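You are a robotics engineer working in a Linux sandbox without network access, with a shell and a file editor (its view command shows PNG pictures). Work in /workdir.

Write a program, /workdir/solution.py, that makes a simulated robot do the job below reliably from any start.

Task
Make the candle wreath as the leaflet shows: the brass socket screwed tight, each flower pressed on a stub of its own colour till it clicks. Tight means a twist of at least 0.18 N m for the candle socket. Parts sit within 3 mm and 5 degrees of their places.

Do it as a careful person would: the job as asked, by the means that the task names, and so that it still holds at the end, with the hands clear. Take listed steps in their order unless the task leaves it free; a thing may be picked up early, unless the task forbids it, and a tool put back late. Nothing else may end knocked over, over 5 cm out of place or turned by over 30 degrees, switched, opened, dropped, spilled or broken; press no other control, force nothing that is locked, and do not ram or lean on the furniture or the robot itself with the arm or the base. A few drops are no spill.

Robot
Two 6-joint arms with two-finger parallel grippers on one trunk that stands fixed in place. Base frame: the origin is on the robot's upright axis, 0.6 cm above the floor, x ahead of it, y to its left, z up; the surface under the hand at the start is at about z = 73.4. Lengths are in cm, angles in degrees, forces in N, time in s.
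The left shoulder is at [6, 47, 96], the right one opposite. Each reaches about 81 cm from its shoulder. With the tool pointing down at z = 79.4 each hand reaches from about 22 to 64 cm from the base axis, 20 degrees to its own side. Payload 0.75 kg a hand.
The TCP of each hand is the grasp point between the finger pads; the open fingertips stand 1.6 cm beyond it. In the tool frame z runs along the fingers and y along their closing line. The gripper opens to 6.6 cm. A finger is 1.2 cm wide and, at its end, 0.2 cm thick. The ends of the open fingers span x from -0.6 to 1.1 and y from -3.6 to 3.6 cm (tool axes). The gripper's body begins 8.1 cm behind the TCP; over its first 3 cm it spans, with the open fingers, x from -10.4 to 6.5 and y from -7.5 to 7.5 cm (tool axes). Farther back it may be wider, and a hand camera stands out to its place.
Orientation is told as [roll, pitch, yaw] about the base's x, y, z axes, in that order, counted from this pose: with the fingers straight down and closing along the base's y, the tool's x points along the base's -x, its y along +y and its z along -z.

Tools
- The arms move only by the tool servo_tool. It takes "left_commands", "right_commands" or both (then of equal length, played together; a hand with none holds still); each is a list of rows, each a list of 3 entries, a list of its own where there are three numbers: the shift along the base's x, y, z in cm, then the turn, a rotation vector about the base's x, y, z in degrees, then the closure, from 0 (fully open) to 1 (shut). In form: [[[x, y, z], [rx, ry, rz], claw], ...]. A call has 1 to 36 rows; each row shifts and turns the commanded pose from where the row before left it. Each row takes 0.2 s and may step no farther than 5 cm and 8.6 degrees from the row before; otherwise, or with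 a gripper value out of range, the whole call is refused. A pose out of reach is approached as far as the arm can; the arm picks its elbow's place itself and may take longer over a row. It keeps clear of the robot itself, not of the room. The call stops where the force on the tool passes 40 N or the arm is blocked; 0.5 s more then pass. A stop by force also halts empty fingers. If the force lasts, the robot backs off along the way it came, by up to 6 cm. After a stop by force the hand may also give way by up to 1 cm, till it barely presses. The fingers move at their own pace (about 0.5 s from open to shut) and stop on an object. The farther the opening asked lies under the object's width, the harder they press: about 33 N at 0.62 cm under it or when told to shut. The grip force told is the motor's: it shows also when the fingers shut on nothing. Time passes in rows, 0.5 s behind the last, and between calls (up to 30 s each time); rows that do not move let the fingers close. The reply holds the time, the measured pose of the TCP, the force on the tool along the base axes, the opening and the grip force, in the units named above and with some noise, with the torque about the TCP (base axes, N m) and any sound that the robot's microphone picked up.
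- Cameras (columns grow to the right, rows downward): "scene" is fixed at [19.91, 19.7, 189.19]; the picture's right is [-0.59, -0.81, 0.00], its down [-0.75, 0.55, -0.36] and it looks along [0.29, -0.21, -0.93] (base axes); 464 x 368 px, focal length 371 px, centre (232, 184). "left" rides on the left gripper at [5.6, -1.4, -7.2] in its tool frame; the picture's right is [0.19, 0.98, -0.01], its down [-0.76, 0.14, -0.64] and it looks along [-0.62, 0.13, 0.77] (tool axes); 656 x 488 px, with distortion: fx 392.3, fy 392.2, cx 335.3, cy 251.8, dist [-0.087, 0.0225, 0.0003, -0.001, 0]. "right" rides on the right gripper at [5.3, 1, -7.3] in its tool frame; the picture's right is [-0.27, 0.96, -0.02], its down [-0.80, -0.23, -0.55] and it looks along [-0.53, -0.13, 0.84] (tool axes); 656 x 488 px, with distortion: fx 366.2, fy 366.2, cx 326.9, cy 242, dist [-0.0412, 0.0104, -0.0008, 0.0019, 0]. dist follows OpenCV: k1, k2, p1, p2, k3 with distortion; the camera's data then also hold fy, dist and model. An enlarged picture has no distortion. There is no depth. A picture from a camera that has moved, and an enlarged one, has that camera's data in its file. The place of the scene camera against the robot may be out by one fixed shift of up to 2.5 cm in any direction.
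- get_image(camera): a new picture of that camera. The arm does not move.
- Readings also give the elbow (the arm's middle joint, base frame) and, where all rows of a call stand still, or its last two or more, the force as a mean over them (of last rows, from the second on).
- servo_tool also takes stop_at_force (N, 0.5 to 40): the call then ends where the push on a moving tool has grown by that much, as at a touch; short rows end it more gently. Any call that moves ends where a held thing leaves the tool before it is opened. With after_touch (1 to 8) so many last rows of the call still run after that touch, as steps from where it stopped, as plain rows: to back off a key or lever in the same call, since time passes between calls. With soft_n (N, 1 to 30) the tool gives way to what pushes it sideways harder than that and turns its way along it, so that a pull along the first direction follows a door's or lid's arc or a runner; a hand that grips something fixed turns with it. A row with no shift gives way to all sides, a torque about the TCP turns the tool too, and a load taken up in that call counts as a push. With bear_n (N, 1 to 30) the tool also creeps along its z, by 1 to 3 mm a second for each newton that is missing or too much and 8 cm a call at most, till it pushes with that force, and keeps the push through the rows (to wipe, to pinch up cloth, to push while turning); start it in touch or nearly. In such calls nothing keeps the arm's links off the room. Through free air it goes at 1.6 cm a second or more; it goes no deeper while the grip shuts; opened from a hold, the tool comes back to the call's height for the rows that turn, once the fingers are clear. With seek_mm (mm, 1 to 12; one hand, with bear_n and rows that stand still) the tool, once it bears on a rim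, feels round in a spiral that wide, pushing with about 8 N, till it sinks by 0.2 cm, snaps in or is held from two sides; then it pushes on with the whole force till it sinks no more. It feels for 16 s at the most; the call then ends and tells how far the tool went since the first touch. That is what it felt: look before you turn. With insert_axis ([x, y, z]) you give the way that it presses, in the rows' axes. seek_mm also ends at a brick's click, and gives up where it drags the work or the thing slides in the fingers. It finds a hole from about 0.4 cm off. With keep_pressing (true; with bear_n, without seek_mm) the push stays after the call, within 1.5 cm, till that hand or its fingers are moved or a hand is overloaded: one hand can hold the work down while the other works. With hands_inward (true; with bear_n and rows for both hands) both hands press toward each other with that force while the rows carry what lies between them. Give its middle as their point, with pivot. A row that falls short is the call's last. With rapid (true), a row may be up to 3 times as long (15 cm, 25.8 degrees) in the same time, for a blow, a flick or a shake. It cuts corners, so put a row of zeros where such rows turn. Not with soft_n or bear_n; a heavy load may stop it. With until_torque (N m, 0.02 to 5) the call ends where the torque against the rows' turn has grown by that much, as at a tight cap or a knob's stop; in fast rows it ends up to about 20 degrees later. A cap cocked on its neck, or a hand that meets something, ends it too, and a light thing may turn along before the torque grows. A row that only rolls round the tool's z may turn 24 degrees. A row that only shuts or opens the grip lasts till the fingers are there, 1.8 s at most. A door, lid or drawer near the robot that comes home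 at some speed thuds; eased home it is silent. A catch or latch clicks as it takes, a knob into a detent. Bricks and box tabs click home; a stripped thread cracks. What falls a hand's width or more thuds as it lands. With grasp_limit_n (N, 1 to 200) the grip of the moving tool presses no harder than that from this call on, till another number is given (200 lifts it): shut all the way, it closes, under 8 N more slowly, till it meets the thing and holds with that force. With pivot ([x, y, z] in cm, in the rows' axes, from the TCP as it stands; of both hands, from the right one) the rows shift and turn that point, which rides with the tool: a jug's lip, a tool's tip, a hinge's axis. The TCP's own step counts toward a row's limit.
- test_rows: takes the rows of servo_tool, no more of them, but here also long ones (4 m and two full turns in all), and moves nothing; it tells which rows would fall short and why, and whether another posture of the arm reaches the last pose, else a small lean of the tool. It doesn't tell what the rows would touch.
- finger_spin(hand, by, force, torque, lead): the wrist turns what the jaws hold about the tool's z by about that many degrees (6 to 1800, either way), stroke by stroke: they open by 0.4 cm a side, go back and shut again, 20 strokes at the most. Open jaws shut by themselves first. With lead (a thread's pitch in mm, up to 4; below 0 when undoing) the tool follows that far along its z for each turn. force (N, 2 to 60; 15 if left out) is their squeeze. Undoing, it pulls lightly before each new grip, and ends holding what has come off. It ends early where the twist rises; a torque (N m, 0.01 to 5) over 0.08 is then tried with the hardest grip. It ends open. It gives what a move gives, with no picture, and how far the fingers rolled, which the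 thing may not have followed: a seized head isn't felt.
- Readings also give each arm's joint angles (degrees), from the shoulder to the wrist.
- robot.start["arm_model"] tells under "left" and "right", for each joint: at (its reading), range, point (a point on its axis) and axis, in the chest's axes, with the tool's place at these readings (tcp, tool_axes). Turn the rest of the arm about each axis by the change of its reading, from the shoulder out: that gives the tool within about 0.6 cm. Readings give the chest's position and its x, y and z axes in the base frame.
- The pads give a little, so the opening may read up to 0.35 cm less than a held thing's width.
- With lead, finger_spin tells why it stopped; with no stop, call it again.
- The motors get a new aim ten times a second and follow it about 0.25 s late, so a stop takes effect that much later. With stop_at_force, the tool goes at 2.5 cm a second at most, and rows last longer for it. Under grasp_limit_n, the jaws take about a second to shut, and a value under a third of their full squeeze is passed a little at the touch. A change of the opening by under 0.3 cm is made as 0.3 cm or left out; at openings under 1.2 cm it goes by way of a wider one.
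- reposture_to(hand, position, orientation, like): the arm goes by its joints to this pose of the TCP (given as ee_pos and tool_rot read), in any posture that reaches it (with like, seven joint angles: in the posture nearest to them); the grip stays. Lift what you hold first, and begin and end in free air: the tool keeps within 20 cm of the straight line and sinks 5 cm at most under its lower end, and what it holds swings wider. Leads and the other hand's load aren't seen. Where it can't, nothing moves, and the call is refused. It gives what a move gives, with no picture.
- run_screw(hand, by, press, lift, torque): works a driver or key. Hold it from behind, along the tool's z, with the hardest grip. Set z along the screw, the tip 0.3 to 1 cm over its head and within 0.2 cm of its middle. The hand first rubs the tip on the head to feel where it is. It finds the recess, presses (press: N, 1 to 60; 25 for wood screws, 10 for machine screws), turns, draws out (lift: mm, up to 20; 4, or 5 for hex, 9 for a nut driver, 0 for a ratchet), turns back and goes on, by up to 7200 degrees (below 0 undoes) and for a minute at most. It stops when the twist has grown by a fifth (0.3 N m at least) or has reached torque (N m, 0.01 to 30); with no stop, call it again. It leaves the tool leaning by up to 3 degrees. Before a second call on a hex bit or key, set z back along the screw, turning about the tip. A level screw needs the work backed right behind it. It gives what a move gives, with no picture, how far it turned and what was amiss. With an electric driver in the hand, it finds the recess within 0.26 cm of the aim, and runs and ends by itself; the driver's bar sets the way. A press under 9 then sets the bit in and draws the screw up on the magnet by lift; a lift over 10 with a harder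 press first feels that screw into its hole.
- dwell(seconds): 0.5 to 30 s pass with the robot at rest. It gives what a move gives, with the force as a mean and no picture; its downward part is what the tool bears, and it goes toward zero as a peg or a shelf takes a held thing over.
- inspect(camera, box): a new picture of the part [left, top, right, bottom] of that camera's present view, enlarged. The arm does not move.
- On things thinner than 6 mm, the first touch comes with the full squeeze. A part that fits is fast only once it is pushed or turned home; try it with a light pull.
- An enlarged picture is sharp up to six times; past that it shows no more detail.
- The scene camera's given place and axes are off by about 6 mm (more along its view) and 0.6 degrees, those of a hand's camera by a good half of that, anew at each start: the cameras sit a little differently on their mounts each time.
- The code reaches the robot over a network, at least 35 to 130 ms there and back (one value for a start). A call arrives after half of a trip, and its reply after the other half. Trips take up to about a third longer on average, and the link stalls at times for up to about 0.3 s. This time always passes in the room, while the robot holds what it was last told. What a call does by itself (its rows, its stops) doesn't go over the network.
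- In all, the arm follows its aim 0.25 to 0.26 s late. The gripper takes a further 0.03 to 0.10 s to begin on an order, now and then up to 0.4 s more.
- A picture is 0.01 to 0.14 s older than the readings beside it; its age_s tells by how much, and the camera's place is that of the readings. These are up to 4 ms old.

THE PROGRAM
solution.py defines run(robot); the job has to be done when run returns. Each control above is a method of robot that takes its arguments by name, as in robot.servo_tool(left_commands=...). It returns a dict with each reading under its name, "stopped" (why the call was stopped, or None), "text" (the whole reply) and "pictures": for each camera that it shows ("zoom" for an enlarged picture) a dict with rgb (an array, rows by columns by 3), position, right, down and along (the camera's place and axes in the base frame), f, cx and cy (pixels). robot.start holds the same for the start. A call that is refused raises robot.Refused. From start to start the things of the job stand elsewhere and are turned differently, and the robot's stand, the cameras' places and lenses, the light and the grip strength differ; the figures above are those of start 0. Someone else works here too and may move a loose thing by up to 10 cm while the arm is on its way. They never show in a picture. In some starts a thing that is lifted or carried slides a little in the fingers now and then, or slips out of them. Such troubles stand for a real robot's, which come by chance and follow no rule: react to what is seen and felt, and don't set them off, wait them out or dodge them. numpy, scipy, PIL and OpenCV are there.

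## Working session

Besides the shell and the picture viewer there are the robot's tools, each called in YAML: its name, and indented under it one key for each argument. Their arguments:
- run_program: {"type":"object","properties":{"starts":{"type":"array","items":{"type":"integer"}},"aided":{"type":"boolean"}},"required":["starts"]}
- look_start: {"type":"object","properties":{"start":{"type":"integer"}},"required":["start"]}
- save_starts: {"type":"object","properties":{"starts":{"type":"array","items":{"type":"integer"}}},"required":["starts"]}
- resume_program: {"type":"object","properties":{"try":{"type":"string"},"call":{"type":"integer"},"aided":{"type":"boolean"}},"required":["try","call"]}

Start 0 reads:
t: 0.0
left_ee_pos: [34.63, 6.31, 98.47]
left_tool_rot: [0.7, 0.5, -0.4]
left_contact_force: [-0.3, 0.5, 0.5]
left_moment: [-0.01, 0.0, 0.02]
left_gripper_width: 6.59
left_finger_force: 0.0
left_joint angles: [54.8, 29.7, 0.0, 61.5, 0.1, 89.7, 54.4]
left_elbow: [17.6, 30.59, 119.1]
right_ee_pos: [39.05, -24.31, 105.11]
right_tool_rot: [-0.5, 0.9, 0.1]
right_contact_force: [-0.3, -0.3, -0.8]
right_moment: [0.02, -0.01, 0.0]
right_gripper_width: 6.59
right_finger_force: 0.0
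right_joint angles: [34.4, 8.7, 0.0, 80.6, 0.1, 91.7, 34.2]
right_elbow: [14.6, -41.09, 124.69]
chest position: [-0.01, 0.01, 96.01]
chest axes: [[1.0, -0.0004, 0.0], [0.0004, 1.0, 0.0], [0.0, 0.0, 1.0]]
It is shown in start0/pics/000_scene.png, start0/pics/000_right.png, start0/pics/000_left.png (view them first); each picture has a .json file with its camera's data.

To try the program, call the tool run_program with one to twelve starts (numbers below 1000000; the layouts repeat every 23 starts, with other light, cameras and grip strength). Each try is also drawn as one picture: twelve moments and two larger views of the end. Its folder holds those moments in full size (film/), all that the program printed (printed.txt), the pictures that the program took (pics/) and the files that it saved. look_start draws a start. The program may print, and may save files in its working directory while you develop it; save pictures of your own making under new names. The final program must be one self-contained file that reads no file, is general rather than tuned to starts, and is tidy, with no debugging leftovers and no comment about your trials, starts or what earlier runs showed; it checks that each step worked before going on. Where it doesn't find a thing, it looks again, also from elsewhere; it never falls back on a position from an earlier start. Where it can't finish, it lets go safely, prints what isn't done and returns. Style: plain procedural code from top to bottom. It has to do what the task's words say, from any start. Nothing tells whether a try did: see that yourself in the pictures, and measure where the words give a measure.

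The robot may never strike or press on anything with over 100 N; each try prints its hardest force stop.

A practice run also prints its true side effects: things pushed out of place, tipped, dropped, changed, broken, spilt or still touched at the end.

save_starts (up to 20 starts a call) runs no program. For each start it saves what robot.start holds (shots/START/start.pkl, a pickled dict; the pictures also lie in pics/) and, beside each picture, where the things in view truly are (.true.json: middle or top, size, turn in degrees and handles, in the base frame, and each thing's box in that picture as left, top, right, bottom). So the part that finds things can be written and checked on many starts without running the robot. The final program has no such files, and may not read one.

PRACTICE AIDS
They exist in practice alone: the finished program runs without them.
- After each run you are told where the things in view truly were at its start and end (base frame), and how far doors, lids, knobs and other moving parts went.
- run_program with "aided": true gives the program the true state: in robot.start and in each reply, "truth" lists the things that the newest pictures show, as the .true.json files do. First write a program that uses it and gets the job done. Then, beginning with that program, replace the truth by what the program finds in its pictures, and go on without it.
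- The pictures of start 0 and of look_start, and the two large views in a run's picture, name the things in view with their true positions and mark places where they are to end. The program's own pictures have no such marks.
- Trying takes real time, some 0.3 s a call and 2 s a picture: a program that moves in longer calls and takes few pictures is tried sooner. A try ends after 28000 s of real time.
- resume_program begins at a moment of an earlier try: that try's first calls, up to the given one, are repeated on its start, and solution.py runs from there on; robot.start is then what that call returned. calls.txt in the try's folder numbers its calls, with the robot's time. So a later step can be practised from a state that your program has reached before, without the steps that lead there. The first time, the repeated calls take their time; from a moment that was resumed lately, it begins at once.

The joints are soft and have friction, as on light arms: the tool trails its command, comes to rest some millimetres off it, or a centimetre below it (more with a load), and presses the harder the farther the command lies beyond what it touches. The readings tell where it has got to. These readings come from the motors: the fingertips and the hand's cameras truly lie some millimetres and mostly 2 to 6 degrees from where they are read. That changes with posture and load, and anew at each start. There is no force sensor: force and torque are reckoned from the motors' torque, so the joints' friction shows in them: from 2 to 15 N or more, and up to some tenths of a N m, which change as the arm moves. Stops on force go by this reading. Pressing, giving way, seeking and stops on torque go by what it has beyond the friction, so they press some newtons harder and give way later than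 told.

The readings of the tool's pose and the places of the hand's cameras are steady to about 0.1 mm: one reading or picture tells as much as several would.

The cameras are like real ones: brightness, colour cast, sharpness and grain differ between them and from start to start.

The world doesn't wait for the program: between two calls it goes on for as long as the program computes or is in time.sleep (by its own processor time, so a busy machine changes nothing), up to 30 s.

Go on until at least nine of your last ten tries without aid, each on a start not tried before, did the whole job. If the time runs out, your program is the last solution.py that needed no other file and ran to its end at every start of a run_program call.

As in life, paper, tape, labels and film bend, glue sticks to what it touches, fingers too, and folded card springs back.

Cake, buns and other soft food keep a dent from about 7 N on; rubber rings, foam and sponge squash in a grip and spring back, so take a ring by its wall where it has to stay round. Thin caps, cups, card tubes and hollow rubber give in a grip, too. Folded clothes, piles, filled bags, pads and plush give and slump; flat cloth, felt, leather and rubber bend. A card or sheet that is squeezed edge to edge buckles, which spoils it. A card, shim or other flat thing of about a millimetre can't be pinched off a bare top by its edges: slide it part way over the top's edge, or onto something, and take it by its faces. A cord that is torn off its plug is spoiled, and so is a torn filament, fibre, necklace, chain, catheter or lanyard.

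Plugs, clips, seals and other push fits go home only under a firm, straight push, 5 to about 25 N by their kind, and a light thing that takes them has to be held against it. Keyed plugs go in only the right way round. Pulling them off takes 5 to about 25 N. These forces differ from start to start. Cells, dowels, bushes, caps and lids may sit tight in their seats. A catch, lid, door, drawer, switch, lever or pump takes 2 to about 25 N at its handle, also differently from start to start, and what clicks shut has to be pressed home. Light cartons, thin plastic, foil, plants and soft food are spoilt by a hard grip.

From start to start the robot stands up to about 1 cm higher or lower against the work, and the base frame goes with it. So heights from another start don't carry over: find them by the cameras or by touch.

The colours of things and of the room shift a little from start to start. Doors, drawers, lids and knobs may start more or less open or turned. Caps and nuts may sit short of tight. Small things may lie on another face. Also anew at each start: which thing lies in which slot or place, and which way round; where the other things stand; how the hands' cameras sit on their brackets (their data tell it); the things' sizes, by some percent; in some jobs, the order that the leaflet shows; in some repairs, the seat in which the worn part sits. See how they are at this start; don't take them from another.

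```bash
cd /workdir && ls -laR . | head -50 && cat start0/pics/*.json; nproc; free -g; python3 -c "import cv2, numpy, scipy, sys; print(cv2.__version__, numpy.__version__, scipy.__version__, sys.version)"
```

```text
.:
total 16
drwxr-xr-x  4 agent agent 4096 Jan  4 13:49 .
drwxr-xr-x 22 root  root  4096 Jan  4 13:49 ..
drwxr-xr-x  2 agent agent 4096 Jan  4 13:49 pics
drwxr-xr-x  3 agent agent 4096 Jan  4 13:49 start0

./pics:
total 8
drwxr-xr-x 2 agent agent 4096 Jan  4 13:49 .
drwxr-xr-x 4 agent agent 4096 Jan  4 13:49 ..

./start0:
total 12
drwxr-xr-x 3 agent agent 4096 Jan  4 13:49 .
drwxr-xr-x 4 agent agent 4096 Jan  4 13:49 ..
drwxr-xr-x 2 agent agent 4096 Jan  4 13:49 pics

./start0/pics:
total 1172
drwxr-xr-x 2 agent agent   4096 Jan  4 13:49 .
drwxr-xr-x 3 agent agent   4096 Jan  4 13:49 ..
-rw-r--r-- 1 agent agent    271 Jan  1  1970 000_left.json
-rw-r--r-- 1 agent agent 394156 Jan  1  1970 000_left.png
-rw-r--r-- 1 agent agent    277 Jan  1  1970 000_right.json
-rw-r--r-- 1 agent agent 475684 Jan  1  1970 000_right.png
-rw-r--r-- 1 agent agent    196 Jan  1  1970 000_scene.json
-rw-r--r-- 1 agent agent 300327 Jan  1  1970 000_scene.png
{"position": [29.06, 4.97, 105.72], "right": [-0.1801, 0.9834, 0.0264], "down": [0.7659, 0.1233, 0.631], "along": [0.6173, 0.1338, -0.7753], "f": 392.3, "cx": 335.3, "cy": 251.8, "fy": 392.2, "dist": [-0.087, 0.0225, 0.0003, -0.001, 0], "model": "radial", "age_s": 0.048}{"position": [33.96, -23.26, 112.41], "right": [0.2684, 0.9633, 0.0041], "down": [0.8132, -0.2288, 0.5352], "along": [0.5165, -0.1404, -0.8447], "f": 366.2, "cx": 326.9, "cy": 242.0, "fy": 366.2, "dist": [-0.0412, 0.0104, -0.0008, 0.0019, 0], "model": "radial", "age_s": 0.035}{"position": [19.91, 19.7, 189.19], "right": [-0.5862, -0.8102, 0.0], "down": [-0.7549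, 0.5462, -0.3631], "along": [0.2941, -0.2128, -0.9318], "f": 370.9, "cx": 232.0, "cy": 184.0, "age_s": 0.113}2
               total        used        free      shared  buff/cache   available
Mem:               3           0           3           0           0           3
Swap:              0           0           0
4.12.0 2.3.5 1.16.1 3.13.15 (main, Aug  5 2026, 12:25:43) [GCC 15.3.0]
```

View /workdir/start0/pics/000_scene.png

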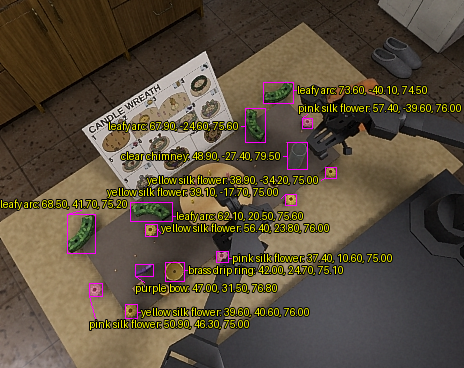

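View /workdir/start0/pics/000_right.png

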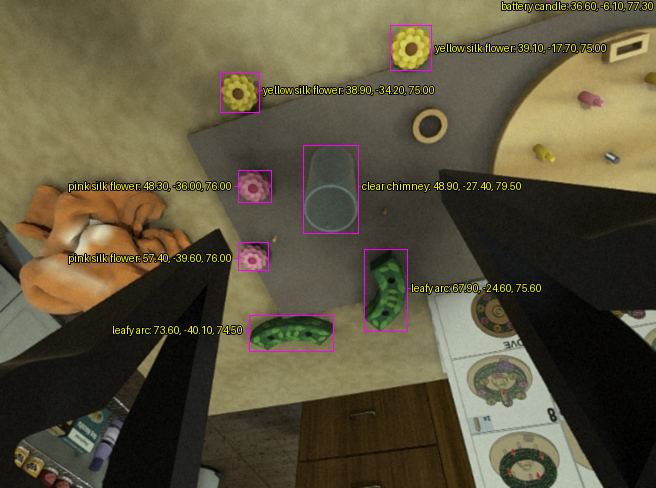

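View /workdir/start0/pics/000_left.png

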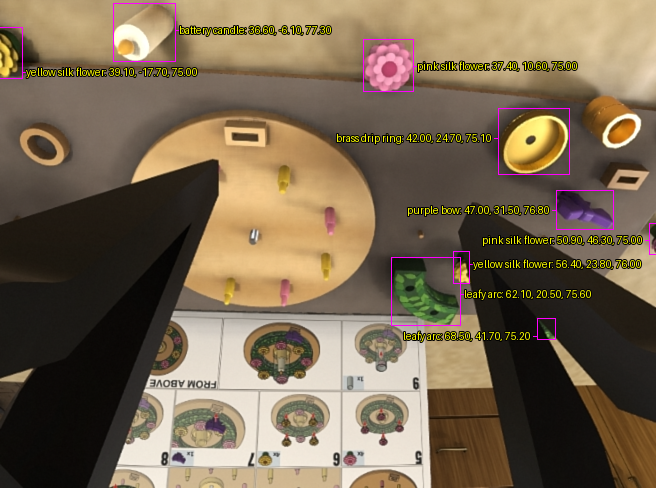

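save_starts:
  starts: [0,1,2,3,4,5,6,7,8,9,10,11]

```text
shots/0: start.pkl, pics/000_scene.true.json, pics/000_right.true.json, pics/000_left.true.json
shots/1: start.pkl, pics/000_scene.true.json, pics/000_right.true.json, pics/000_left.true.json
shots/2: start.pkl, pics/000_scene.true.json, pics/000_right.true.json, pics/000_left.true.json
shots/3: start.pkl, pics/000_scene.true.json, pics/000_right.true.json, pics/000_left.true.json
shots/4: start.pkl, pics/000_scene.true.json, pics/000_right.true.json, pics/000_left.true.json
shots/5: start.pkl, pics/000_scene.true.json, pics/000_right.true.json, pics/000_left.true.json
shots/6: start.pkl, pics/000_scene.true.json, pics/000_right.true.json, pics/000_left.true.json
shots/7: start.pkl, pics/000_scene.true.json, pics/000_right.true.json, pics/000_left.true.json
shots/8: start.pkl, pics/000_scene.true.json, pics/000_right.true.json, pics/000_left.true.json
shots/9: start.pkl, pics/000_scene.true.json, pics/000_right.true.json, pics/000_left.true.json
shots/10: start.pkl, pics/000_scene.true.json, pics/000_right.true.json, pics/000_left.true.json
shots/11: start.pkl, pics/000_scene.true.json, pics/000_right.true.json, pics/000_left.true.json
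```

```bash
cd /workdir && ls -R shots | head -40; cat shots/0/*.true.json shots/0/pics/*.true.json
```

```text
shots:
0
1
10
11
2
3
4
5
6
7
8
9

shots/0:
pics
start.pkl

shots/0/pics:
000_left.json
000_left.png
000_left.true.json
000_right.json
000_right.png
000_right.true.json
000_scene.json
000_scene.png
000_scene.true.json

shots/1:
pics
start.pkl

shots/1/pics:
000_left.json
000_left.png
000_left.true.json
000_right.json
000_right.png
000_right.true.json
{"time_s": 0.0, "things": [{"name": "leafy arc", "centre": [68.5, 41.7, 75.2], "size": [13.1, 5.1, 2.1], "yaw": 121.0, "tilt": 10, "foot_top_z": [73.3, 77.1], "box": [537, 318, 555, 339]}, {"name": "leafy arc", "centre": [62.1, 20.5, 75.6], "size": [13.1, 5.1, 2.1], "yaw": -134.0, "tilt": 0, "foot_top_z": [74.5, 76.6], "box": [391, 257, 460, 325]}, {"name": "leafy arc", "centre": [67.9, -24.6, 75.6], "size": [13.1, 5.1, 2.1], "yaw": -17.0, "tilt": 0, "foot_top_z": [74.5, 76.6]}, {"name": "leafy arc", "centre": [73.6, -40.1, 74.5], "size": [13.1, 5.1, 2.1], "yaw": 86.0, "tilt": 0, "foot_top_z": [73.5, 75.6]}, {"name": "brass drip ring", "centre": [42.0, 24.7, 75.1], "size": [5.6, 5.6, 1.2], "yaw": 8.0, "tilt": 0, "foot_top_z": [74.5, 75.8], "box": [498, 108, 569, 174]}, {"name": "battery candle", "centre": [36.6, -6.1, 77.3], "size": [2.1, 2.1, 7.7], "yaw": 55.0, "tilt": 0, "foot_top_z": [73.4, 81.1], "box": [113, 3, 175, 61]}, {"name": "clear chimney", "centre": [48.9, -27.4, 79.5], "size": [4.8, 4.8, 10.1], "yaw": 79.0, "tilt": 0, "foot_top_z": [74.5, 84.6]}, {"name": "purple bow", "centre": [47.0, 31.5, 76.8], "size": [5.8, 1.2, 4.5], "yaw": -97.0, "tilt": 0, "foot_top_z": [74.5, 79.0], "box": [556, 190, 613, 229]}, {"name": "pink silk flower", "centre": [37.4, 10.6, 75.0], "size": [3.8, 3.7, 3.1], "yaw": -128.0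, "tilt": 0, "foot_top_z": [73.5, 76.5], "box": [363, 39, 413, 91]}, {"name": "yellow silk flower", "centre": [38.9, -34.2, 75.0], "size": [3.8, 3.7, 3.1], "yaw": -61.0, "tilt": 0, "foot_top_z": [73.5, 76.5]}, {"name": "pink silk flower", "centre": [57.4, -39.6, 76.0], "size": [3.8, 3.7, 3.1], "yaw": 176.0, "tilt": 0, "foot_top_z": [74.5, 77.6]}, {"name": "yellow silk flower", "centre": [39.1, -17.7, 75.0], "size": [3.8, 3.7, 3.1], "yaw": 48.0, "tilt": 0, "foot_top_z": [73.5, 76.5], "box": [-7, 27, 22, 78]}, {"name": "pink silk flower", "centre": [48.3, -36.0, 76.0], "size": [3.8, 3.7, 3.1], "yaw": -27.0, "tilt": 0, "foot_top_z": [74.5, 77.6]}, {"name": "yellow silk flower", "centre": [39.6, 40.6, 76.0], "size": [3.8, 3.7, 3.1], "yaw": 147.0, "tilt": 0, "foot_top_z": [74.5, 77.6]}, {"name": "pink silk flower", "centre": [50.9, 46.3, 75.0], "size": [3.8, 3.7, 3.1], "yaw": 167.0, "tilt": 0, "foot_top_z": [73.5, 76.5], "box": [649, 223, 679, 254]}, {"name": "yellow silk flower", "centre": [56.4, 23.8, 76.0], "size": [3.8, 3.7, 3.1], "yaw": -147.0, "tilt": 0, "foot_top_z": [74.5, 77.6], "box": [453, 251, 469, 283]}]}{"time_s": 0.0, "things": [{"name": "leafy arc", "centre": [68.5, 41.7, 75.2], "size": [13.1, 5.1, 2.1], "yaw": 121.0, "tilt": 10, "foot_top_z": [73.3, 77.1]}, {"name": "leafy arc", "centre": [62.1, 20.5, 75.6], "size": [13.1, 5.1, 2.1], "yaw": -134.0, "tilt": 0, "foot_top_z": [74.5, 76.6]}, {"name": "leafy arc", "centre": [67.9, -24.6, 75.6], "size": [13.1, 5.1, 2.1], "yaw": -17.0, "tilt": 0, "foot_top_z": [74.5, 76.6], "box": [364, 249, 407, 331]}, {"name": "leafy arc", "centre": [73.6, -40.1, 74.5], "size": [13.1, 5.1, 2.1], "yaw": 86.0, "tilt": 0, "foot_top_z": [73.5, 75.6], "box": [249, 315, 333, 351]}, {"name": "brass drip ring", "centre": [42.0, 24.7, 75.1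], "size": [5.6, 5.6, 1.2], "yaw": 8.0, "tilt": 0, "foot_top_z": [74.5, 75.8]}, {"name": "battery candle", "centre": [36.6, -6.1, 77.3], "size": [2.1, 2.1, 7.7], "yaw": 55.0, "tilt": 0, "foot_top_z": [73.4, 81.1], "box": [523, -12, 575, -5]}, {"name": "clear chimney", "centre": [48.9, -27.4, 79.5], "size": [4.8, 4.8, 10.1], "yaw": 79.0, "tilt": 0, "foot_top_z": [74.5, 84.6], "box": [303, 145, 358, 233]}, {"name": "purple bow", "centre": [47.0, 31.5, 76.8], "size": [5.8, 1.2, 4.5], "yaw": -97.0, "tilt": 0, "foot_top_z": [74.5, 79.0]}, {"name": "pink silk flower", "centre": [37.4, 10.6, 75.0], "size": [3.8, 3.7, 3.1], "yaw": -128.0, "tilt": 0, "foot_top_z": [73.5, 76.5]}, {"name": "yellow silk flower", "centre": [38.9, -34.2, 75.0], "size": [3.8, 3.7, 3.1], "yaw": -61.0, "tilt": 0, "foot_top_z": [73.5, 76.5], "box": [220, 72, 259, 112]}, {"name": "pink silk flower", "centre": [57.4, -39.6, 76.0], "size": [3.8, 3.7, 3.1], "yaw": 176.0, "tilt": 0, "foot_top_z": [74.5, 77.6], "box": [238, 242, 268, 270]}, {"name": "yellow silk flower", "centre": [39.1, -17.7, 75.0], "size": [3.8, 3.7, 3.1], "yaw": 48.0, "tilt": 0, "foot_top_z": [73.5, 76.5], "box": [390, 25, 431, 70]}, {"name": "pink silk flower", "centre": [48.3, -36.0, 76.0], "size": [3.8, 3.7, 3.1], "yaw": -27.0, "tilt": 0, "foot_top_z": [74.5, 77.6], "box": [238, 170, 271, 202]}, {"name": "yellow silk flower", "centre": [39.6, 40.6, 76.0], "size": [3.8, 3.7, 3.1], "yaw": 147.0, "tilt": 0, "foot_top_z": [74.5, 77.6]}, {"name": "pink silk flower", "centre": [50.9, 46.3, 75.0], "size": [3.8, 3.7, 3.1], "yaw": 167.0, "tilt": 0, "foot_top_z": [73.5, 76.5]}, {"name": "yellow silk flower", "centre": [56.4, 23.8, 76.0], "size": [3.8, 3.7, 3.1], "yaw": -147.0, "tilt": 0, "foot_top_z": [74.5, 77.6]}]}{"time_s": 0.0, "things": [{"name":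 "leafy arc", "centre": [68.5, 41.7, 75.2], "size": [13.1, 5.1, 2.1], "yaw": 121.0, "tilt": 10, "foot_top_z": [73.3, 77.1], "box": [67, 214, 95, 253]}, {"name": "leafy arc", "centre": [62.1, 20.5, 75.6], "size": [13.1, 5.1, 2.1], "yaw": -134.0, "tilt": 0, "foot_top_z": [74.5, 76.6], "box": [130, 202, 172, 221]}, {"name": "leafy arc", "centre": [67.9, -24.6, 75.6], "size": [13.1, 5.1, 2.1], "yaw": -17.0, "tilt": 0, "foot_top_z": [74.5, 76.6], "box": [245, 108, 265, 142]}, {"name": "leafy arc", "centre": [73.6, -40.1, 74.5], "size": [13.1, 5.1, 2.1], "yaw": 86.0, "tilt": 0, "foot_top_z": [73.5, 75.6], "box": [263, 82, 293, 103]}, {"name": "brass drip ring", "centre": [42.0, 24.7, 75.1], "size": [5.6, 5.6, 1.2], "yaw": 8.0, "tilt": 0, "foot_top_z": [74.5, 75.8], "box": [165, 262, 184, 281]}, {"name": "battery candle", "centre": [36.6, -6.1, 77.3], "size": [2.1, 2.1, 7.7], "yaw": 55.0, "tilt": 0, "foot_top_z": [73.4, 81.1]}, {"name": "clear chimney", "centre": [48.9, -27.4, 79.5], "size": [4.8, 4.8, 10.1], "yaw": 79.0, "tilt": 0, "foot_top_z": [74.5, 84.6], "box": [287, 142, 307, 169]}, {"name": "purple bow", "centre": [47.0, 31.5, 76.8], "size": [5.8, 1.2, 4.5], "yaw": -97.0, "tilt": 0, "foot_top_z": [74.5, 79.0], "box": [135, 264, 153, 276]}, {"name": "pink silk flower", "centre": [37.4, 10.6, 75.0], "size": [3.8, 3.7, 3.1], "yaw": -128.0, "tilt": 0, "foot_top_z": [73.5, 76.5], "box": [216, 251, 228, 262]}, {"name": "yellow silk flower", "centre": [38.9, -34.2, 75.0], "size": [3.8, 3.7, 3.1], "yaw": -61.0, "tilt": 0, "foot_top_z": [73.5, 76.5], "box": [325, 167, 336, 178]}, {"name": "pink silk flower", "centre": [57.4, -39.6, 76.0], "size": [3.8, 3.7, 3.1], "yaw": 176.0, "tilt": 0, "foot_top_z": [74.5, 77.6], "box": [302, 118, 312, 128]}, {"name": "yellow silk flower", "centre":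 [39.1, -17.7, 75.0], "size": [3.8, 3.7, 3.1], "yaw": 48.0, "tilt": 0, "foot_top_z": [73.5, 76.5], "box": [285, 194, 296, 205]}, {"name": "pink silk flower", "centre": [48.3, -36.0, 76.0], "size": [3.8, 3.7, 3.1], "yaw": -27.0, "tilt": 0, "foot_top_z": [74.5, 77.6]}, {"name": "yellow silk flower", "centre": [39.6, 40.6, 76.0], "size": [3.8, 3.7, 3.1], "yaw": 147.0, "tilt": 0, "foot_top_z": [74.5, 77.6], "box": [125, 304, 137, 318]}, {"name": "pink silk flower", "centre": [50.9, 46.3, 75.0], "size": [3.8, 3.7, 3.1], "yaw": 167.0, "tilt": 0, "foot_top_z": [73.5, 76.5], "box": [89, 283, 102, 296]}, {"name": "yellow silk flower", "centre": [56.4, 23.8, 76.0], "size": [3.8, 3.7, 3.1], "yaw": -147.0, "tilt": 0, "foot_top_z": [74.5, 77.6], "box": [145, 224, 157, 236]}]}cat: 'shots/0/*.true.json': No such file or directory
```

```bash
cd /workdir && mkdir -p tmp && python3 -c "
import pickle,numpy as np
from PIL import Image
d=pickle.load(open('shots/0/start.pkl','rb'))
for k,v in d.items():
    if k=='pictures':
        for c,p in v.items(): print(c,{a:(b if a!='rgb' else b.shape) for a,b in p.items()})
    else: print(k,':',v)
W=Image.new('RGB',(464*4,368*3))
for i in range(12):
    W.paste(Image.open(f'shots/{i}/pics/000_scene.png'),(464*(i%4),368*(i//4)))
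W.save('tmp/scenes.png')
"
```

```text
stopped : None
text : t: 0.0
left_ee_pos: [34.63, 6.31, 98.47]
left_tool_rot: [0.7, 0.5, -0.4]
left_contact_force: [-0.3, 0.5, 0.5]
left_moment: [-0.01, 0.0, 0.02]
left_gripper_width: 6.59
left_finger_force: 0.0
left_joint angles: [54.8, 29.7, 0.0, 61.5, 0.1, 89.7, 54.4]
left_elbow: [17.6, 30.59, 119.1]
right_ee_pos: [39.05, -24.31, 105.11]
right_tool_rot: [-0.5, 0.9, 0.1]
right_contact_force: [-0.3, -0.3, -0.8]
right_moment: [0.02, -0.01, 0.0]
right_gripper_width: 6.59
right_finger_force: 0.0
right_joint angles: [34.4, 8.7, 0.0, 80.6, 0.1, 91.7, 34.2]
right_elbow: [14.6, -41.09, 124.69]
chest position: [-0.01, 0.01, 96.01]
chest axes: [[1.0, -0.0004, 0.0], [0.0004, 1.0, 0.0], [0.0, 0.0, 1.0]]
t : 0.0
left_ee_pos : [34.63, 6.31, 98.47]
left_tool_rot : [0.7, 0.5, -0.4]
left_contact_force : [-0.3, 0.5, 0.5]
left_moment : [-0.01, 0.0, 0.02]
left_gripper_width : 6.59
left_finger_force : 0.0
left_joint angles : [54.8, 29.7, 0.0, 61.5, 0.1, 89.7, 54.4]
left_elbow : [17.6, 30.59, 119.1]
right_ee_pos : [39.05, -24.31, 105.11]
right_tool_rot : [-0.5, 0.9, 0.1]
right_contact_force : [-0.3, -0.3, -0.8]
right_moment : [0.02, -0.01, 0.0]
right_gripper_width : 6.59
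right_finger_force : 0.0
right_joint angles : [34.4, 8.7, 0.0, 80.6, 0.1, 91.7, 34.2]
right_elbow : [14.6, -41.09, 124.69]
chest position : [-0.01, 0.01, 96.01]
chest axes : [[1.0, -0.0004, 0.0], [0.0004, 1.0, 0.0], [0.0, 0.0, 1.0]]
scene {'position': array([ 19.91,  19.7 , 189.19]), 'right': array([-0.5862, -0.8102,  0.    ]), 'down': array([-0.7549,  0.5462, -0.3631]), 'along': array([ 0.2941, -0.2128, -0.9318]), 'f': 370.9, 'cx': 232.0, 'cy': 184.0, 'age_s': 0.113, 'rgb': (368, 464, 3)}
right {'position': array([ 33.96, -23.26, 112.41]), 'right': array([0.2684, 0.9633, 0.0041]), 'down': array([ 0.8132, -0.2288,  0.5352]), 'along': array([ 0.5165, -0.1404, -0.8447]), 'f': 366.2, 'cx': 326.9, 'cy': 242.0, 'fy': 366.2, 'dist': array([-0.0412,  0.0104, -0.0008,  0.0019,  0.    ]), 'model': 'radial', 'age_s': 0.035, 'rgb': (488, 656, 3)}
left {'position': array([ 29.06,   4.97, 105.72]), 'right': array([-0.1801,  0.9834,  0.0264]), 'down': array([0.7659, 0.1233, 0.631 ]), 'along': array([ 0.6173,  0.1338, -0.7753]), 'f': 392.3, 'cx': 335.3, 'cy': 251.8, 'fy': 392.2, 'dist': array([-0.087 ,  0.0225,  0.0003, -0.001 ,  0.    ]), 'model': 'radial', 'age_s': 0.048, 'rgb': (488, 656, 3)}
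arm_model : {'left': {'at': [54.84, 29.74, 0.0, 61.5, 0.06, 89.68, 54.44], 'range': [[-175.0, 175.0], [-104.0, 70.0], [0.0, 0.0], [2.0, 178.0], [-175.0, 175.0], [-105.0, 126.0], [-175.0, 175.0]], 'point': [[6.0, 47.0, -4.81], [6.0, 47.0, 0.0], [6.0, 47.0, 0.0], [17.55, 30.61, 23.1], [29.06, 14.26, 22.66], [34.82, 6.08, 22.45], [34.71, 6.21, 11.97]], 'axis': [[0.0, 0.0, -1.0], [0.8176, 0.5758, 0.0], [0.0, 0.0, 0.0], [0.8176, 0.5758, 0.0], [-0.5757, 0.8174, 0.0216], [0.8176, 0.5758, -0.001], [0.01, -0.0125, 0.9999]], 'slides': [False, False, False, False, False, False, False], 'tcp': [34.62, 6.33, 2.47], 'tool_axes': [[-0.9999, 0.0061, 0.0093], [0.0062, 0.9999, 0.0125], [-0.0092, 0.0125, -0.9999]]}, 'right': {'at': [34.42, 8.73, 0.0, 80.62, 0.12, 91.66, 34.22], 'range': [[-175.0, 175.0], [-104.0, 70.0], [0.0, 0.0], [2.0, 178.0], [-175.0, 175.0], [-105.0, 126.0], [-175.0, 175.0]], 'point': [[6.0, -47.0, -4.8], [6.0, -47.0, 0.0], [6.0, -47.0, 0.0], [14.61, -41.1, 28.75], [31.11, -29.79, 28.97], [39.36, -24.14, 29.09], [39.19, -24.23, 18.62]], 'axis': [[0.0, 0.0, 1.0], [-0.5652, 0.8249, 0.0], [0.0, 0.0, 0.0], [-0.5652, 0.8249, 0.0], [0.8249, 0.5652, 0.0113], [-0.5653, 0.8249, 0.0021], [-0.0158, -0.0083, -0.9998]], 'slides': [False, False, False, False, False, False, False], 'tcp': [39.05, -24.31, 9.12], 'tool_axes': [[-0.9999, -0.0027, 0.015], [-0.0028, 1.0, -0.0082], [-0.015, -0.0082, -0.9999]]}}
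```

View /workdir/tmp/scenes.png

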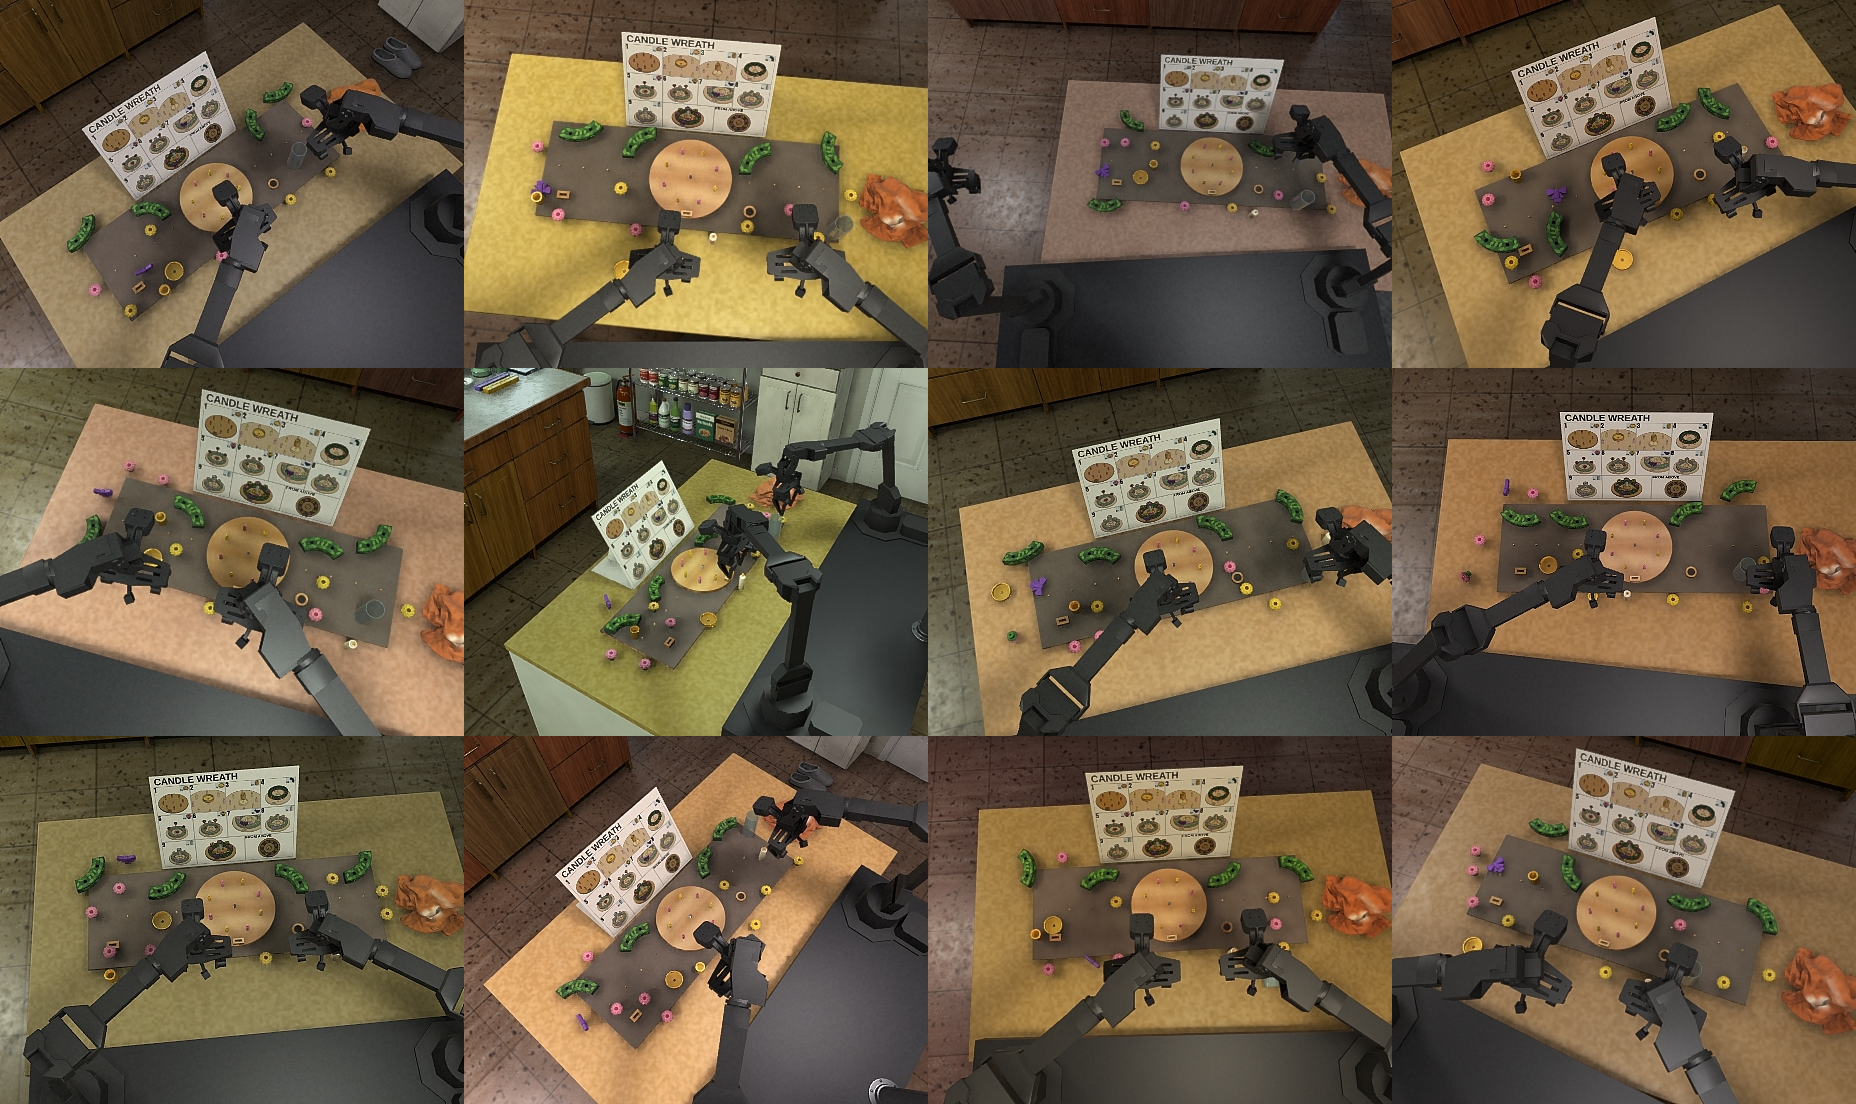

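```bash
cd /workdir && cat > solution.py <<'EOF'
import numpy as np
from PIL import Image
def run(robot):
    print(robot.start.get('truth'))
    k=0
    for box in [[155,25,325,140],[160,40,240,80],[235,45,320,85],[160,70,240,110],[235,75,320,115],[160,100,240,140],[235,100,320,140],[180,135,275,225],[60,110,200,230],[270,120,400,250]]:
        r=robot.inspect(camera='scene',box=box)
        print(r['text']); print(r.keys())
        p=r['pictures']['zoom']
        print({a:(b if a!='rgb' else b.shape) for a,b in p.items()})
        k+=1
EOF
```

```text
(no output)
```

run_program:
  starts: [1]
  aided: true

```text
start 1: the program ran to its end; ended at 1 s after 10 calls; force stops 0; side effects: none; picture: runs/002_start1/film.png
truly, at the start (base frame, cm): leafy arc middle [77.5, 39.7, 76.8], turned 103.0 degrees; leafy arc middle [74.2, 22.3, 76.8], turned -48.0 degrees; leafy arc middle [69.0, -11.7, 76.8], turned -46.0 degrees; leafy arc middle [70.7, -34.2, 76.8], turned 9.0 degrees; brass drip ring middle [36.4, 25.5, 75.3], turned -32.0 degrees; battery candle middle [44.9, 0.9, 78.6], turned -93.0 degrees; clear chimney middle [47.2, -33.5, 80.9], turned 58.0 degrees; purple bow middle [60.1, 50.3, 76.4], turned -80.0 degrees; pink silk flower middle [51.8, 44.1, 77.3], turned 20.0 degrees; yellow silk flower middle [59.5, 26.9, 77.3], turned 175.0 degrees; pink silk flower middle [47.7, 22.4, 76.2], turned 173.0 degrees; yellow silk flower middle [48.2, -8.7, 77.3], turned -46.0 degrees; pink silk flower middle [52.9, -21.0, 77.3], turned 162.0 degrees; yellow silk flower middle [57.5, -38.7, 76.2], turned 171.0 degrees; pink silk flower middle [72.8, 52.2, 76.2], turned -10.0 degrees; yellow silk flower middle [44.9, -28.1, 77.3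], turned 56.0 degrees
truly, at the end (base frame, cm): leafy arc middle [77.5, 39.7, 76.8], turned 103.0 degrees; leafy arc middle [74.2, 22.3, 76.8], turned -48.0 degrees; leafy arc middle [69.0, -11.7, 76.8], turned -46.0 degrees; leafy arc middle [70.7, -34.2, 76.8], turned 9.0 degrees; brass drip ring middle [36.4, 25.5, 75.3], turned -32.0 degrees; battery candle middle [44.9, 0.9, 78.6], turned -93.0 degrees; clear chimney middle [47.2, -33.5, 80.9], turned 58.0 degrees; purple bow middle [60.1, 50.3, 76.4], turned -80.0 degrees; pink silk flower middle [51.8, 44.1, 77.3], turned 20.0 degrees; yellow silk flower middle [59.5, 26.9, 77.3], turned 175.0 degrees; pink silk flower middle [47.7, 22.4, 76.2], turned 173.0 degrees; yellow silk flower middle [48.2, -8.7, 77.3], turned -46.0 degrees; pink silk flower middle [52.9, -21.0, 77.3], turned 162.0 degrees; yellow silk flower middle [57.5, -38.7, 76.2], turned 171.0 degrees; pink silk flower middle [72.8, 52.2, 76.2], turned -10.0 degrees; yellow silk flower middle [44.9, -28.1, 77.3], turned 56.0 degrees
'rgb': (368, 464, 3)}
5.46 times; it has an f, cx and cy of its own
dict_keys(['stopped', 'text', '5.46 times; it has an f, cx and cy of its own', 'truth', 'pictures'])
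{'position': array([ 16.19,   6.45, 217.71]), 'right': array([-0.0023, -1.    ,  0.    ]), 'down': array([-0.9555,  0.0022, -0.2949]), 'along': array([ 2.949e-01, -7.000e-04, -9.555e-01]), 'f': 2759.6, 'cx': -16.4, 'cy': 669.8, 'age_s': 0.088, 'rgb': (368, 464, 3)}
5.80 times; it has an f, cx and cy of its own
dict_keys(['stopped', 'text', '5.80 times; it has an f, cx and cy of its own', 'truth', 'pictures'])
{'position': array([ 16.19,   6.45, 217.71]), 'right': array([-0.0023, -1.    ,  0.    ]), 'down': array([-0.9555,  0.0022, -0.2949]), 'along': array([ 2.949e-01, -7.000e-04, -9.555e-01]), 'f': 2932.1, 'cx': 417.6, 'cy': 555.2, 'age_s': 0.078, 'rgb': (368, 464, 3)}
5.46 times; it has an f, cx and cy of its own
dict_keys(['stopped', 'text', '5.46 times; it has an f, cx and cy of its own', 'truth', 'pictures'])
{'position': array([ 16.19,   6.45, 217.71]), 'right': array([-0.0023, -1.    ,  0.    ]), 'down': array([-0.9555,  0.0022, -0.2949]), 'along': array([ 2.949e-01, -7.000e-04, -9.555e-01]), 'f': 2759.6, 'cx': -16.4, 'cy': 533.4, 'age_s': 0.092, 'rgb': (368, 464, 3)}
4.09 times; it has an f, cx and cy of its own
dict_keys(['stopped', 'text', '4.09 times; it has an f, cx and cy of its own', 'truth', 'pictures'])
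{'position': array([ 16.19,   6.45, 217.71]), 'right': array([-0.0023, -1.    ,  0.    ]), 'down': array([-0.9555,  0.0022, -0.2949]), 'along': array([ 2.949e-01, -7.000e-04, -9.555e-01]), 'f': 2067.1, 'cx': 250.4, 'cy': 200.4, 'age_s': 0.072, 'rgb': (368, 464, 3)}
3.07 times; it has an f, cx and cy of its own
dict_keys(['stopped', 'text', '3.07 times; it has an f, cx and cy of its own', 'truth', 'pictures'])
{'position': array([ 16.19,   6.45, 217.71]), 'right': array([-0.0023, -1.    ,  0.    ]), 'down': array([-0.9555,  0.0022, -0.2949]), 'along': array([ 2.949e-01, -7.000e-04, -9.555e-01]), 'f': 1550.3, 'cx': 544.8, 'cy': 226.9, 'age_s': 0.095, 'rgb': (368, 464, 3)}
2.83 times; it has an f, cx and cy of its own
dict_keys(['stopped', 'text', '2.83 times; it has an f, cx and cy of its own', 'truth', 'pictures'])
{'position': array([ 16.19,   6.45, 217.71]), 'right': array([-0.0023, -1.    ,  0.    ]), 'down': array([-0.9555,  0.0022, -0.2949]), 'along': array([ 2.949e-01, -7.000e-04, -9.555e-01]), 'f': 1431.1, 'cx': -59.6, 'cy': 181.2, 'age_s': 0.076, 'rgb': (368, 464, 3)}
```

```bash
cd /workdir && ls -R runs/002_start1 | head -60; cat runs/002_start1/calls.txt; python3 -c "
from PIL import Image
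import glob
fs=sorted(glob.glob('runs/002_start1/pics/*zoom.png'))
W=Image.new('RGB',(464*4,368*3))
for i,f in enumerate(fs):
    W.paste(Image.open(f),(464*(i%4),368*(i//4)))
W.save('tmp/a.png')
"
```

```text
runs/002_start1:
calls.txt
film
film.png
pics
printed.txt
solution.py

runs/002_start1/film:
00_0s.png
01_0s.png
02_0s.png
03_0s.png
04_0s.png
05_0s.png
06_1s.png
07_1s.png
08_1s.png
09_1s.png
10_1s.png
11_1s.png

runs/002_start1/pics:
000_left.json
000_left.png
000_right.json
000_right.png
000_scene.json
000_scene.png
001_zoom.json
001_zoom.png
002_zoom.json
002_zoom.png
003_zoom.json
003_zoom.png
004_zoom.json
004_zoom.png
005_zoom.json
005_zoom.png
006_zoom.json
006_zoom.png
007_zoom.json
007_zoom.png
008_zoom.json
008_zoom.png
009_zoom.json
009_zoom.png
010_zoom.json
010_zoom.png
1 0.1 s inspect
2 0.1 s inspect
3 0.2 s inspect
4 0.3 s inspect
5 0.4 s inspect
6 0.5 s inspect
7 0.6 s inspect
8 0.7 s inspect
9 0.7 s inspect
10 0.8 s inspect
```

View /workdir/tmp/a.png

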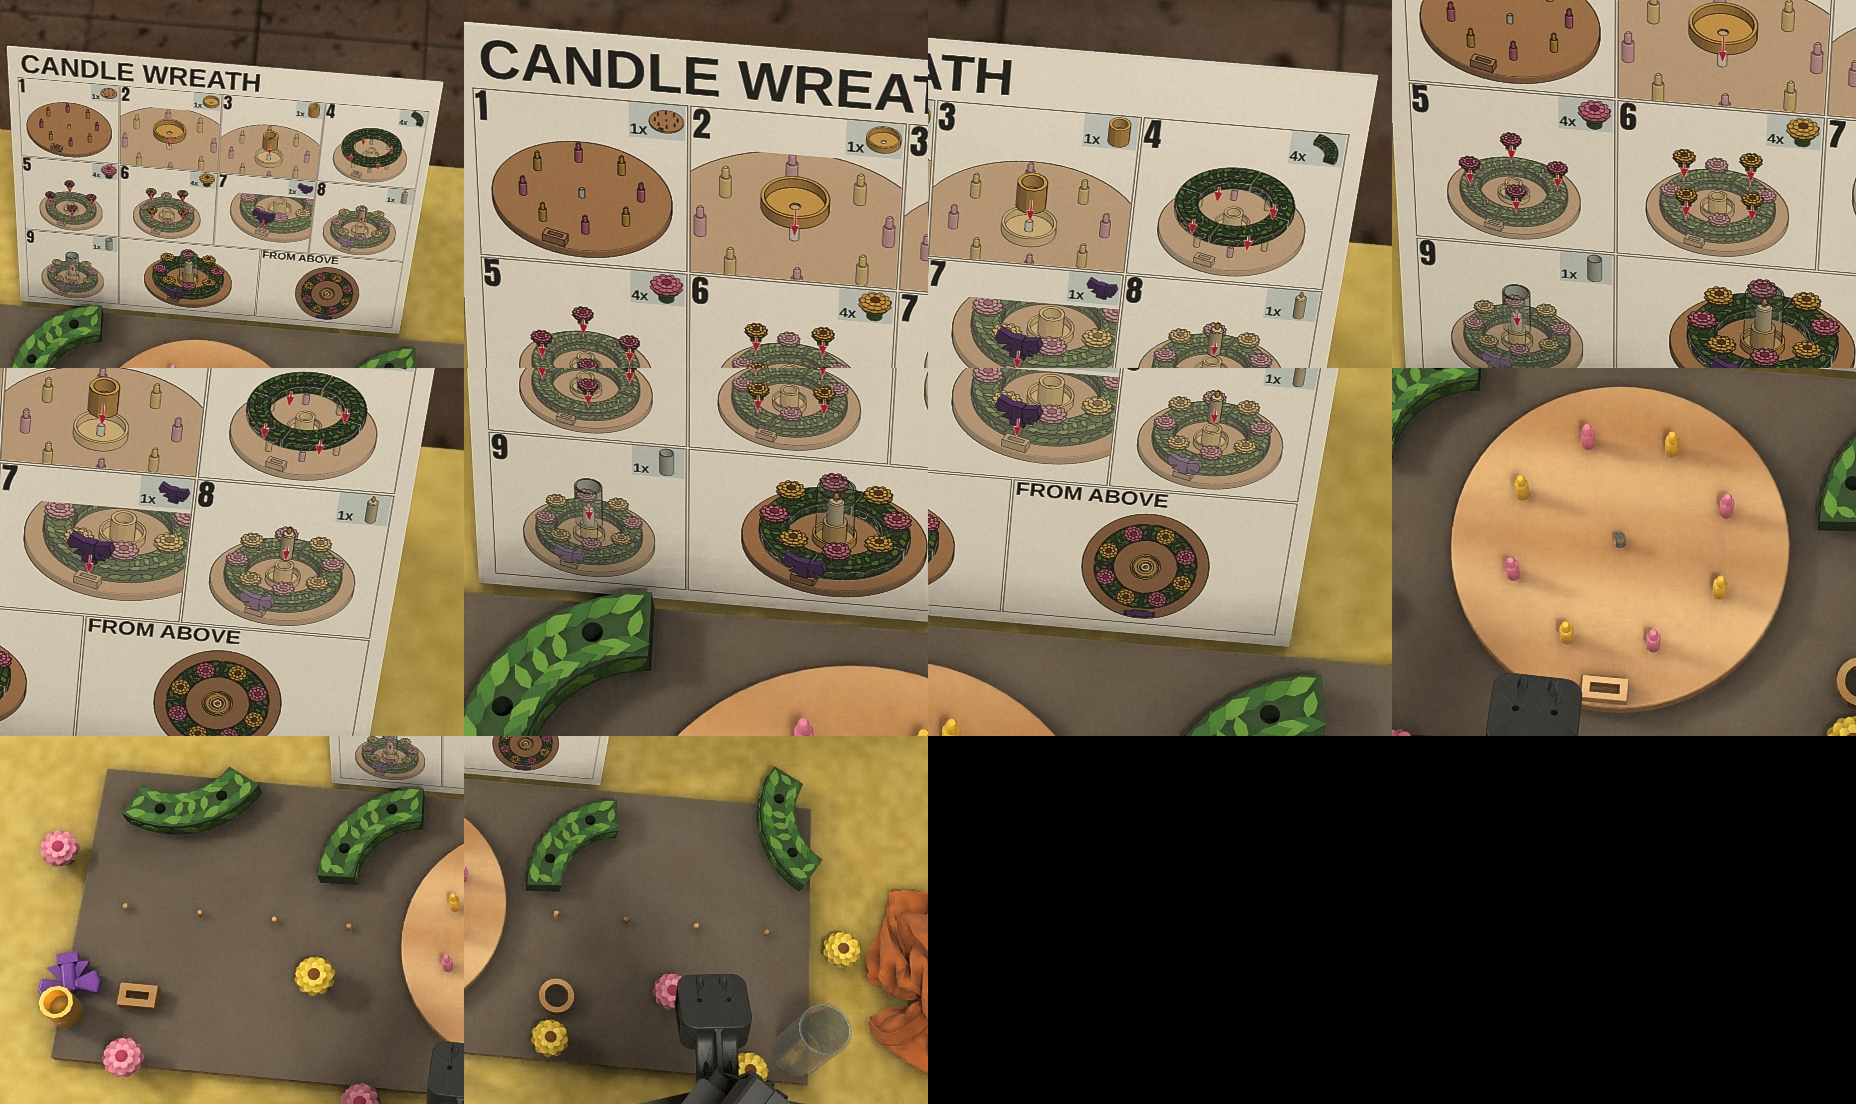

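View /workdir/runs/002_start1/film.png

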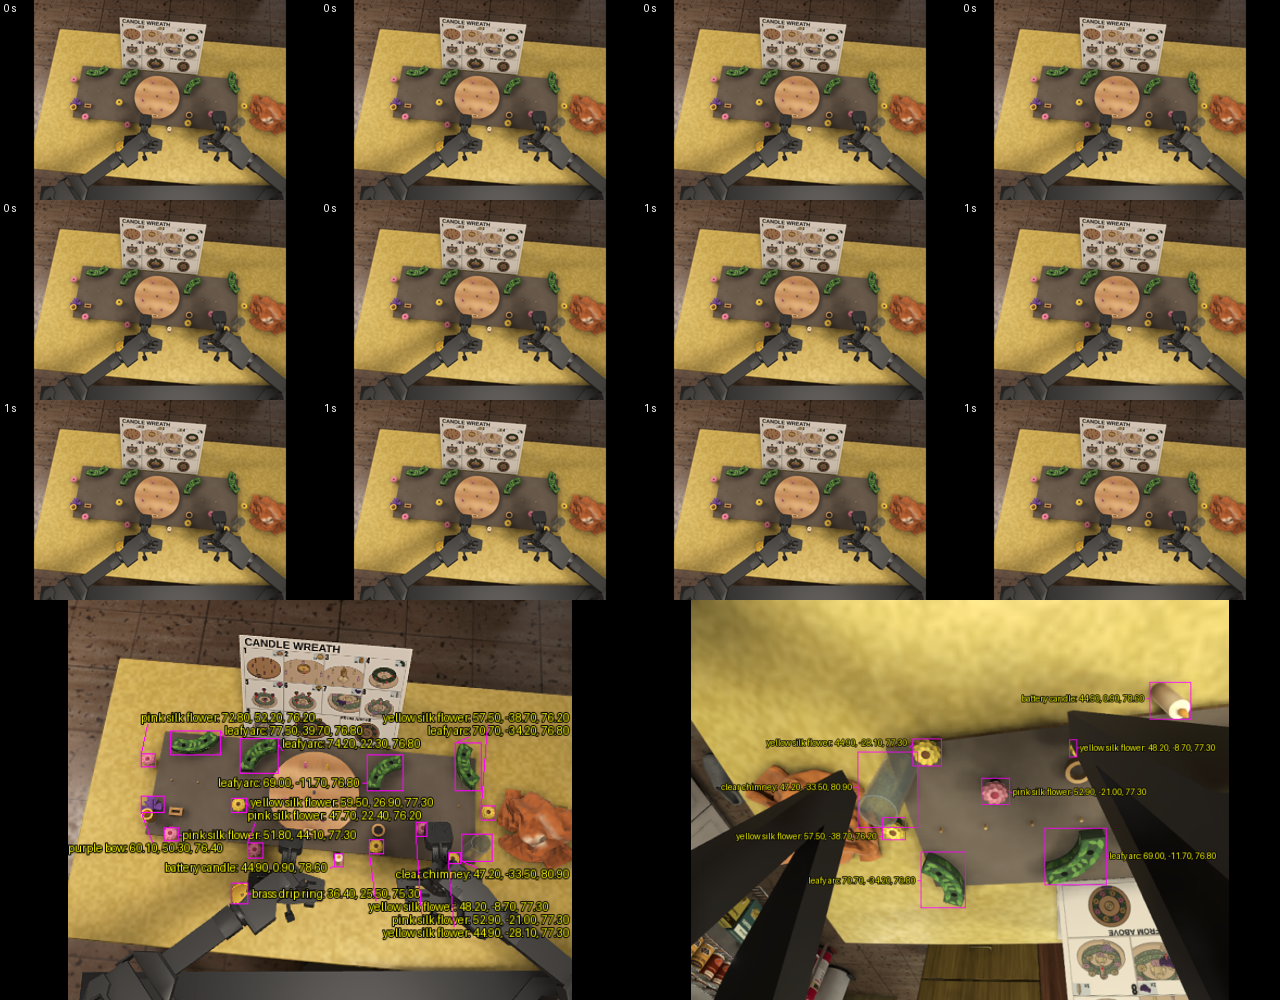

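save_starts:
  starts: [23,24,25,26,27,28,29,30,31,32,33,34,46,47,52,53]

```text
shots/23: start.pkl, pics/000_scene.true.json, pics/000_right.true.json, pics/000_left.true.json
shots/24: start.pkl, pics/000_scene.true.json, pics/000_right.true.json, pics/000_left.true.json
shots/25: start.pkl, pics/000_scene.true.json, pics/000_right.true.json, pics/000_left.true.json
shots/26: start.pkl, pics/000_scene.true.json, pics/000_right.true.json, pics/000_left.true.json
shots/27: start.pkl, pics/000_scene.true.json, pics/000_right.true.json, pics/000_left.true.json
shots/28: start.pkl, pics/000_scene.true.json, pics/000_right.true.json, pics/000_left.true.json
shots/29: start.pkl, pics/000_scene.true.json, pics/000_right.true.json, pics/000_left.true.json
shots/30: start.pkl, pics/000_scene.true.json, pics/000_right.true.json, pics/000_left.true.json
shots/31: start.pkl, pics/000_scene.true.json, pics/000_right.true.json, pics/000_left.true.json
shots/32: start.pkl, pics/000_scene.true.json, pics/000_right.true.json, pics/000_left.true.json
shots/33: start.pkl, pics/000_scene.true.json, pics/000_right.true.json, pics/000_left.true.json
shots/34: start.pkl, pics/000_scene.true.json, pics/000_right.true.json, pics/000_left.true.json
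shots/46: start.pkl, pics/000_scene.true.json, pics/000_right.true.json, pics/000_left.true.json
shots/47: start.pkl, pics/000_scene.true.json, pics/000_right.true.json, pics/000_left.true.json
shots/52: start.pkl, pics/000_scene.true.json, pics/000_right.true.json, pics/000_left.true.json
shots/53: start.pkl, pics/000_scene.true.json, pics/000_right.true.json, pics/000_left.true.json
```

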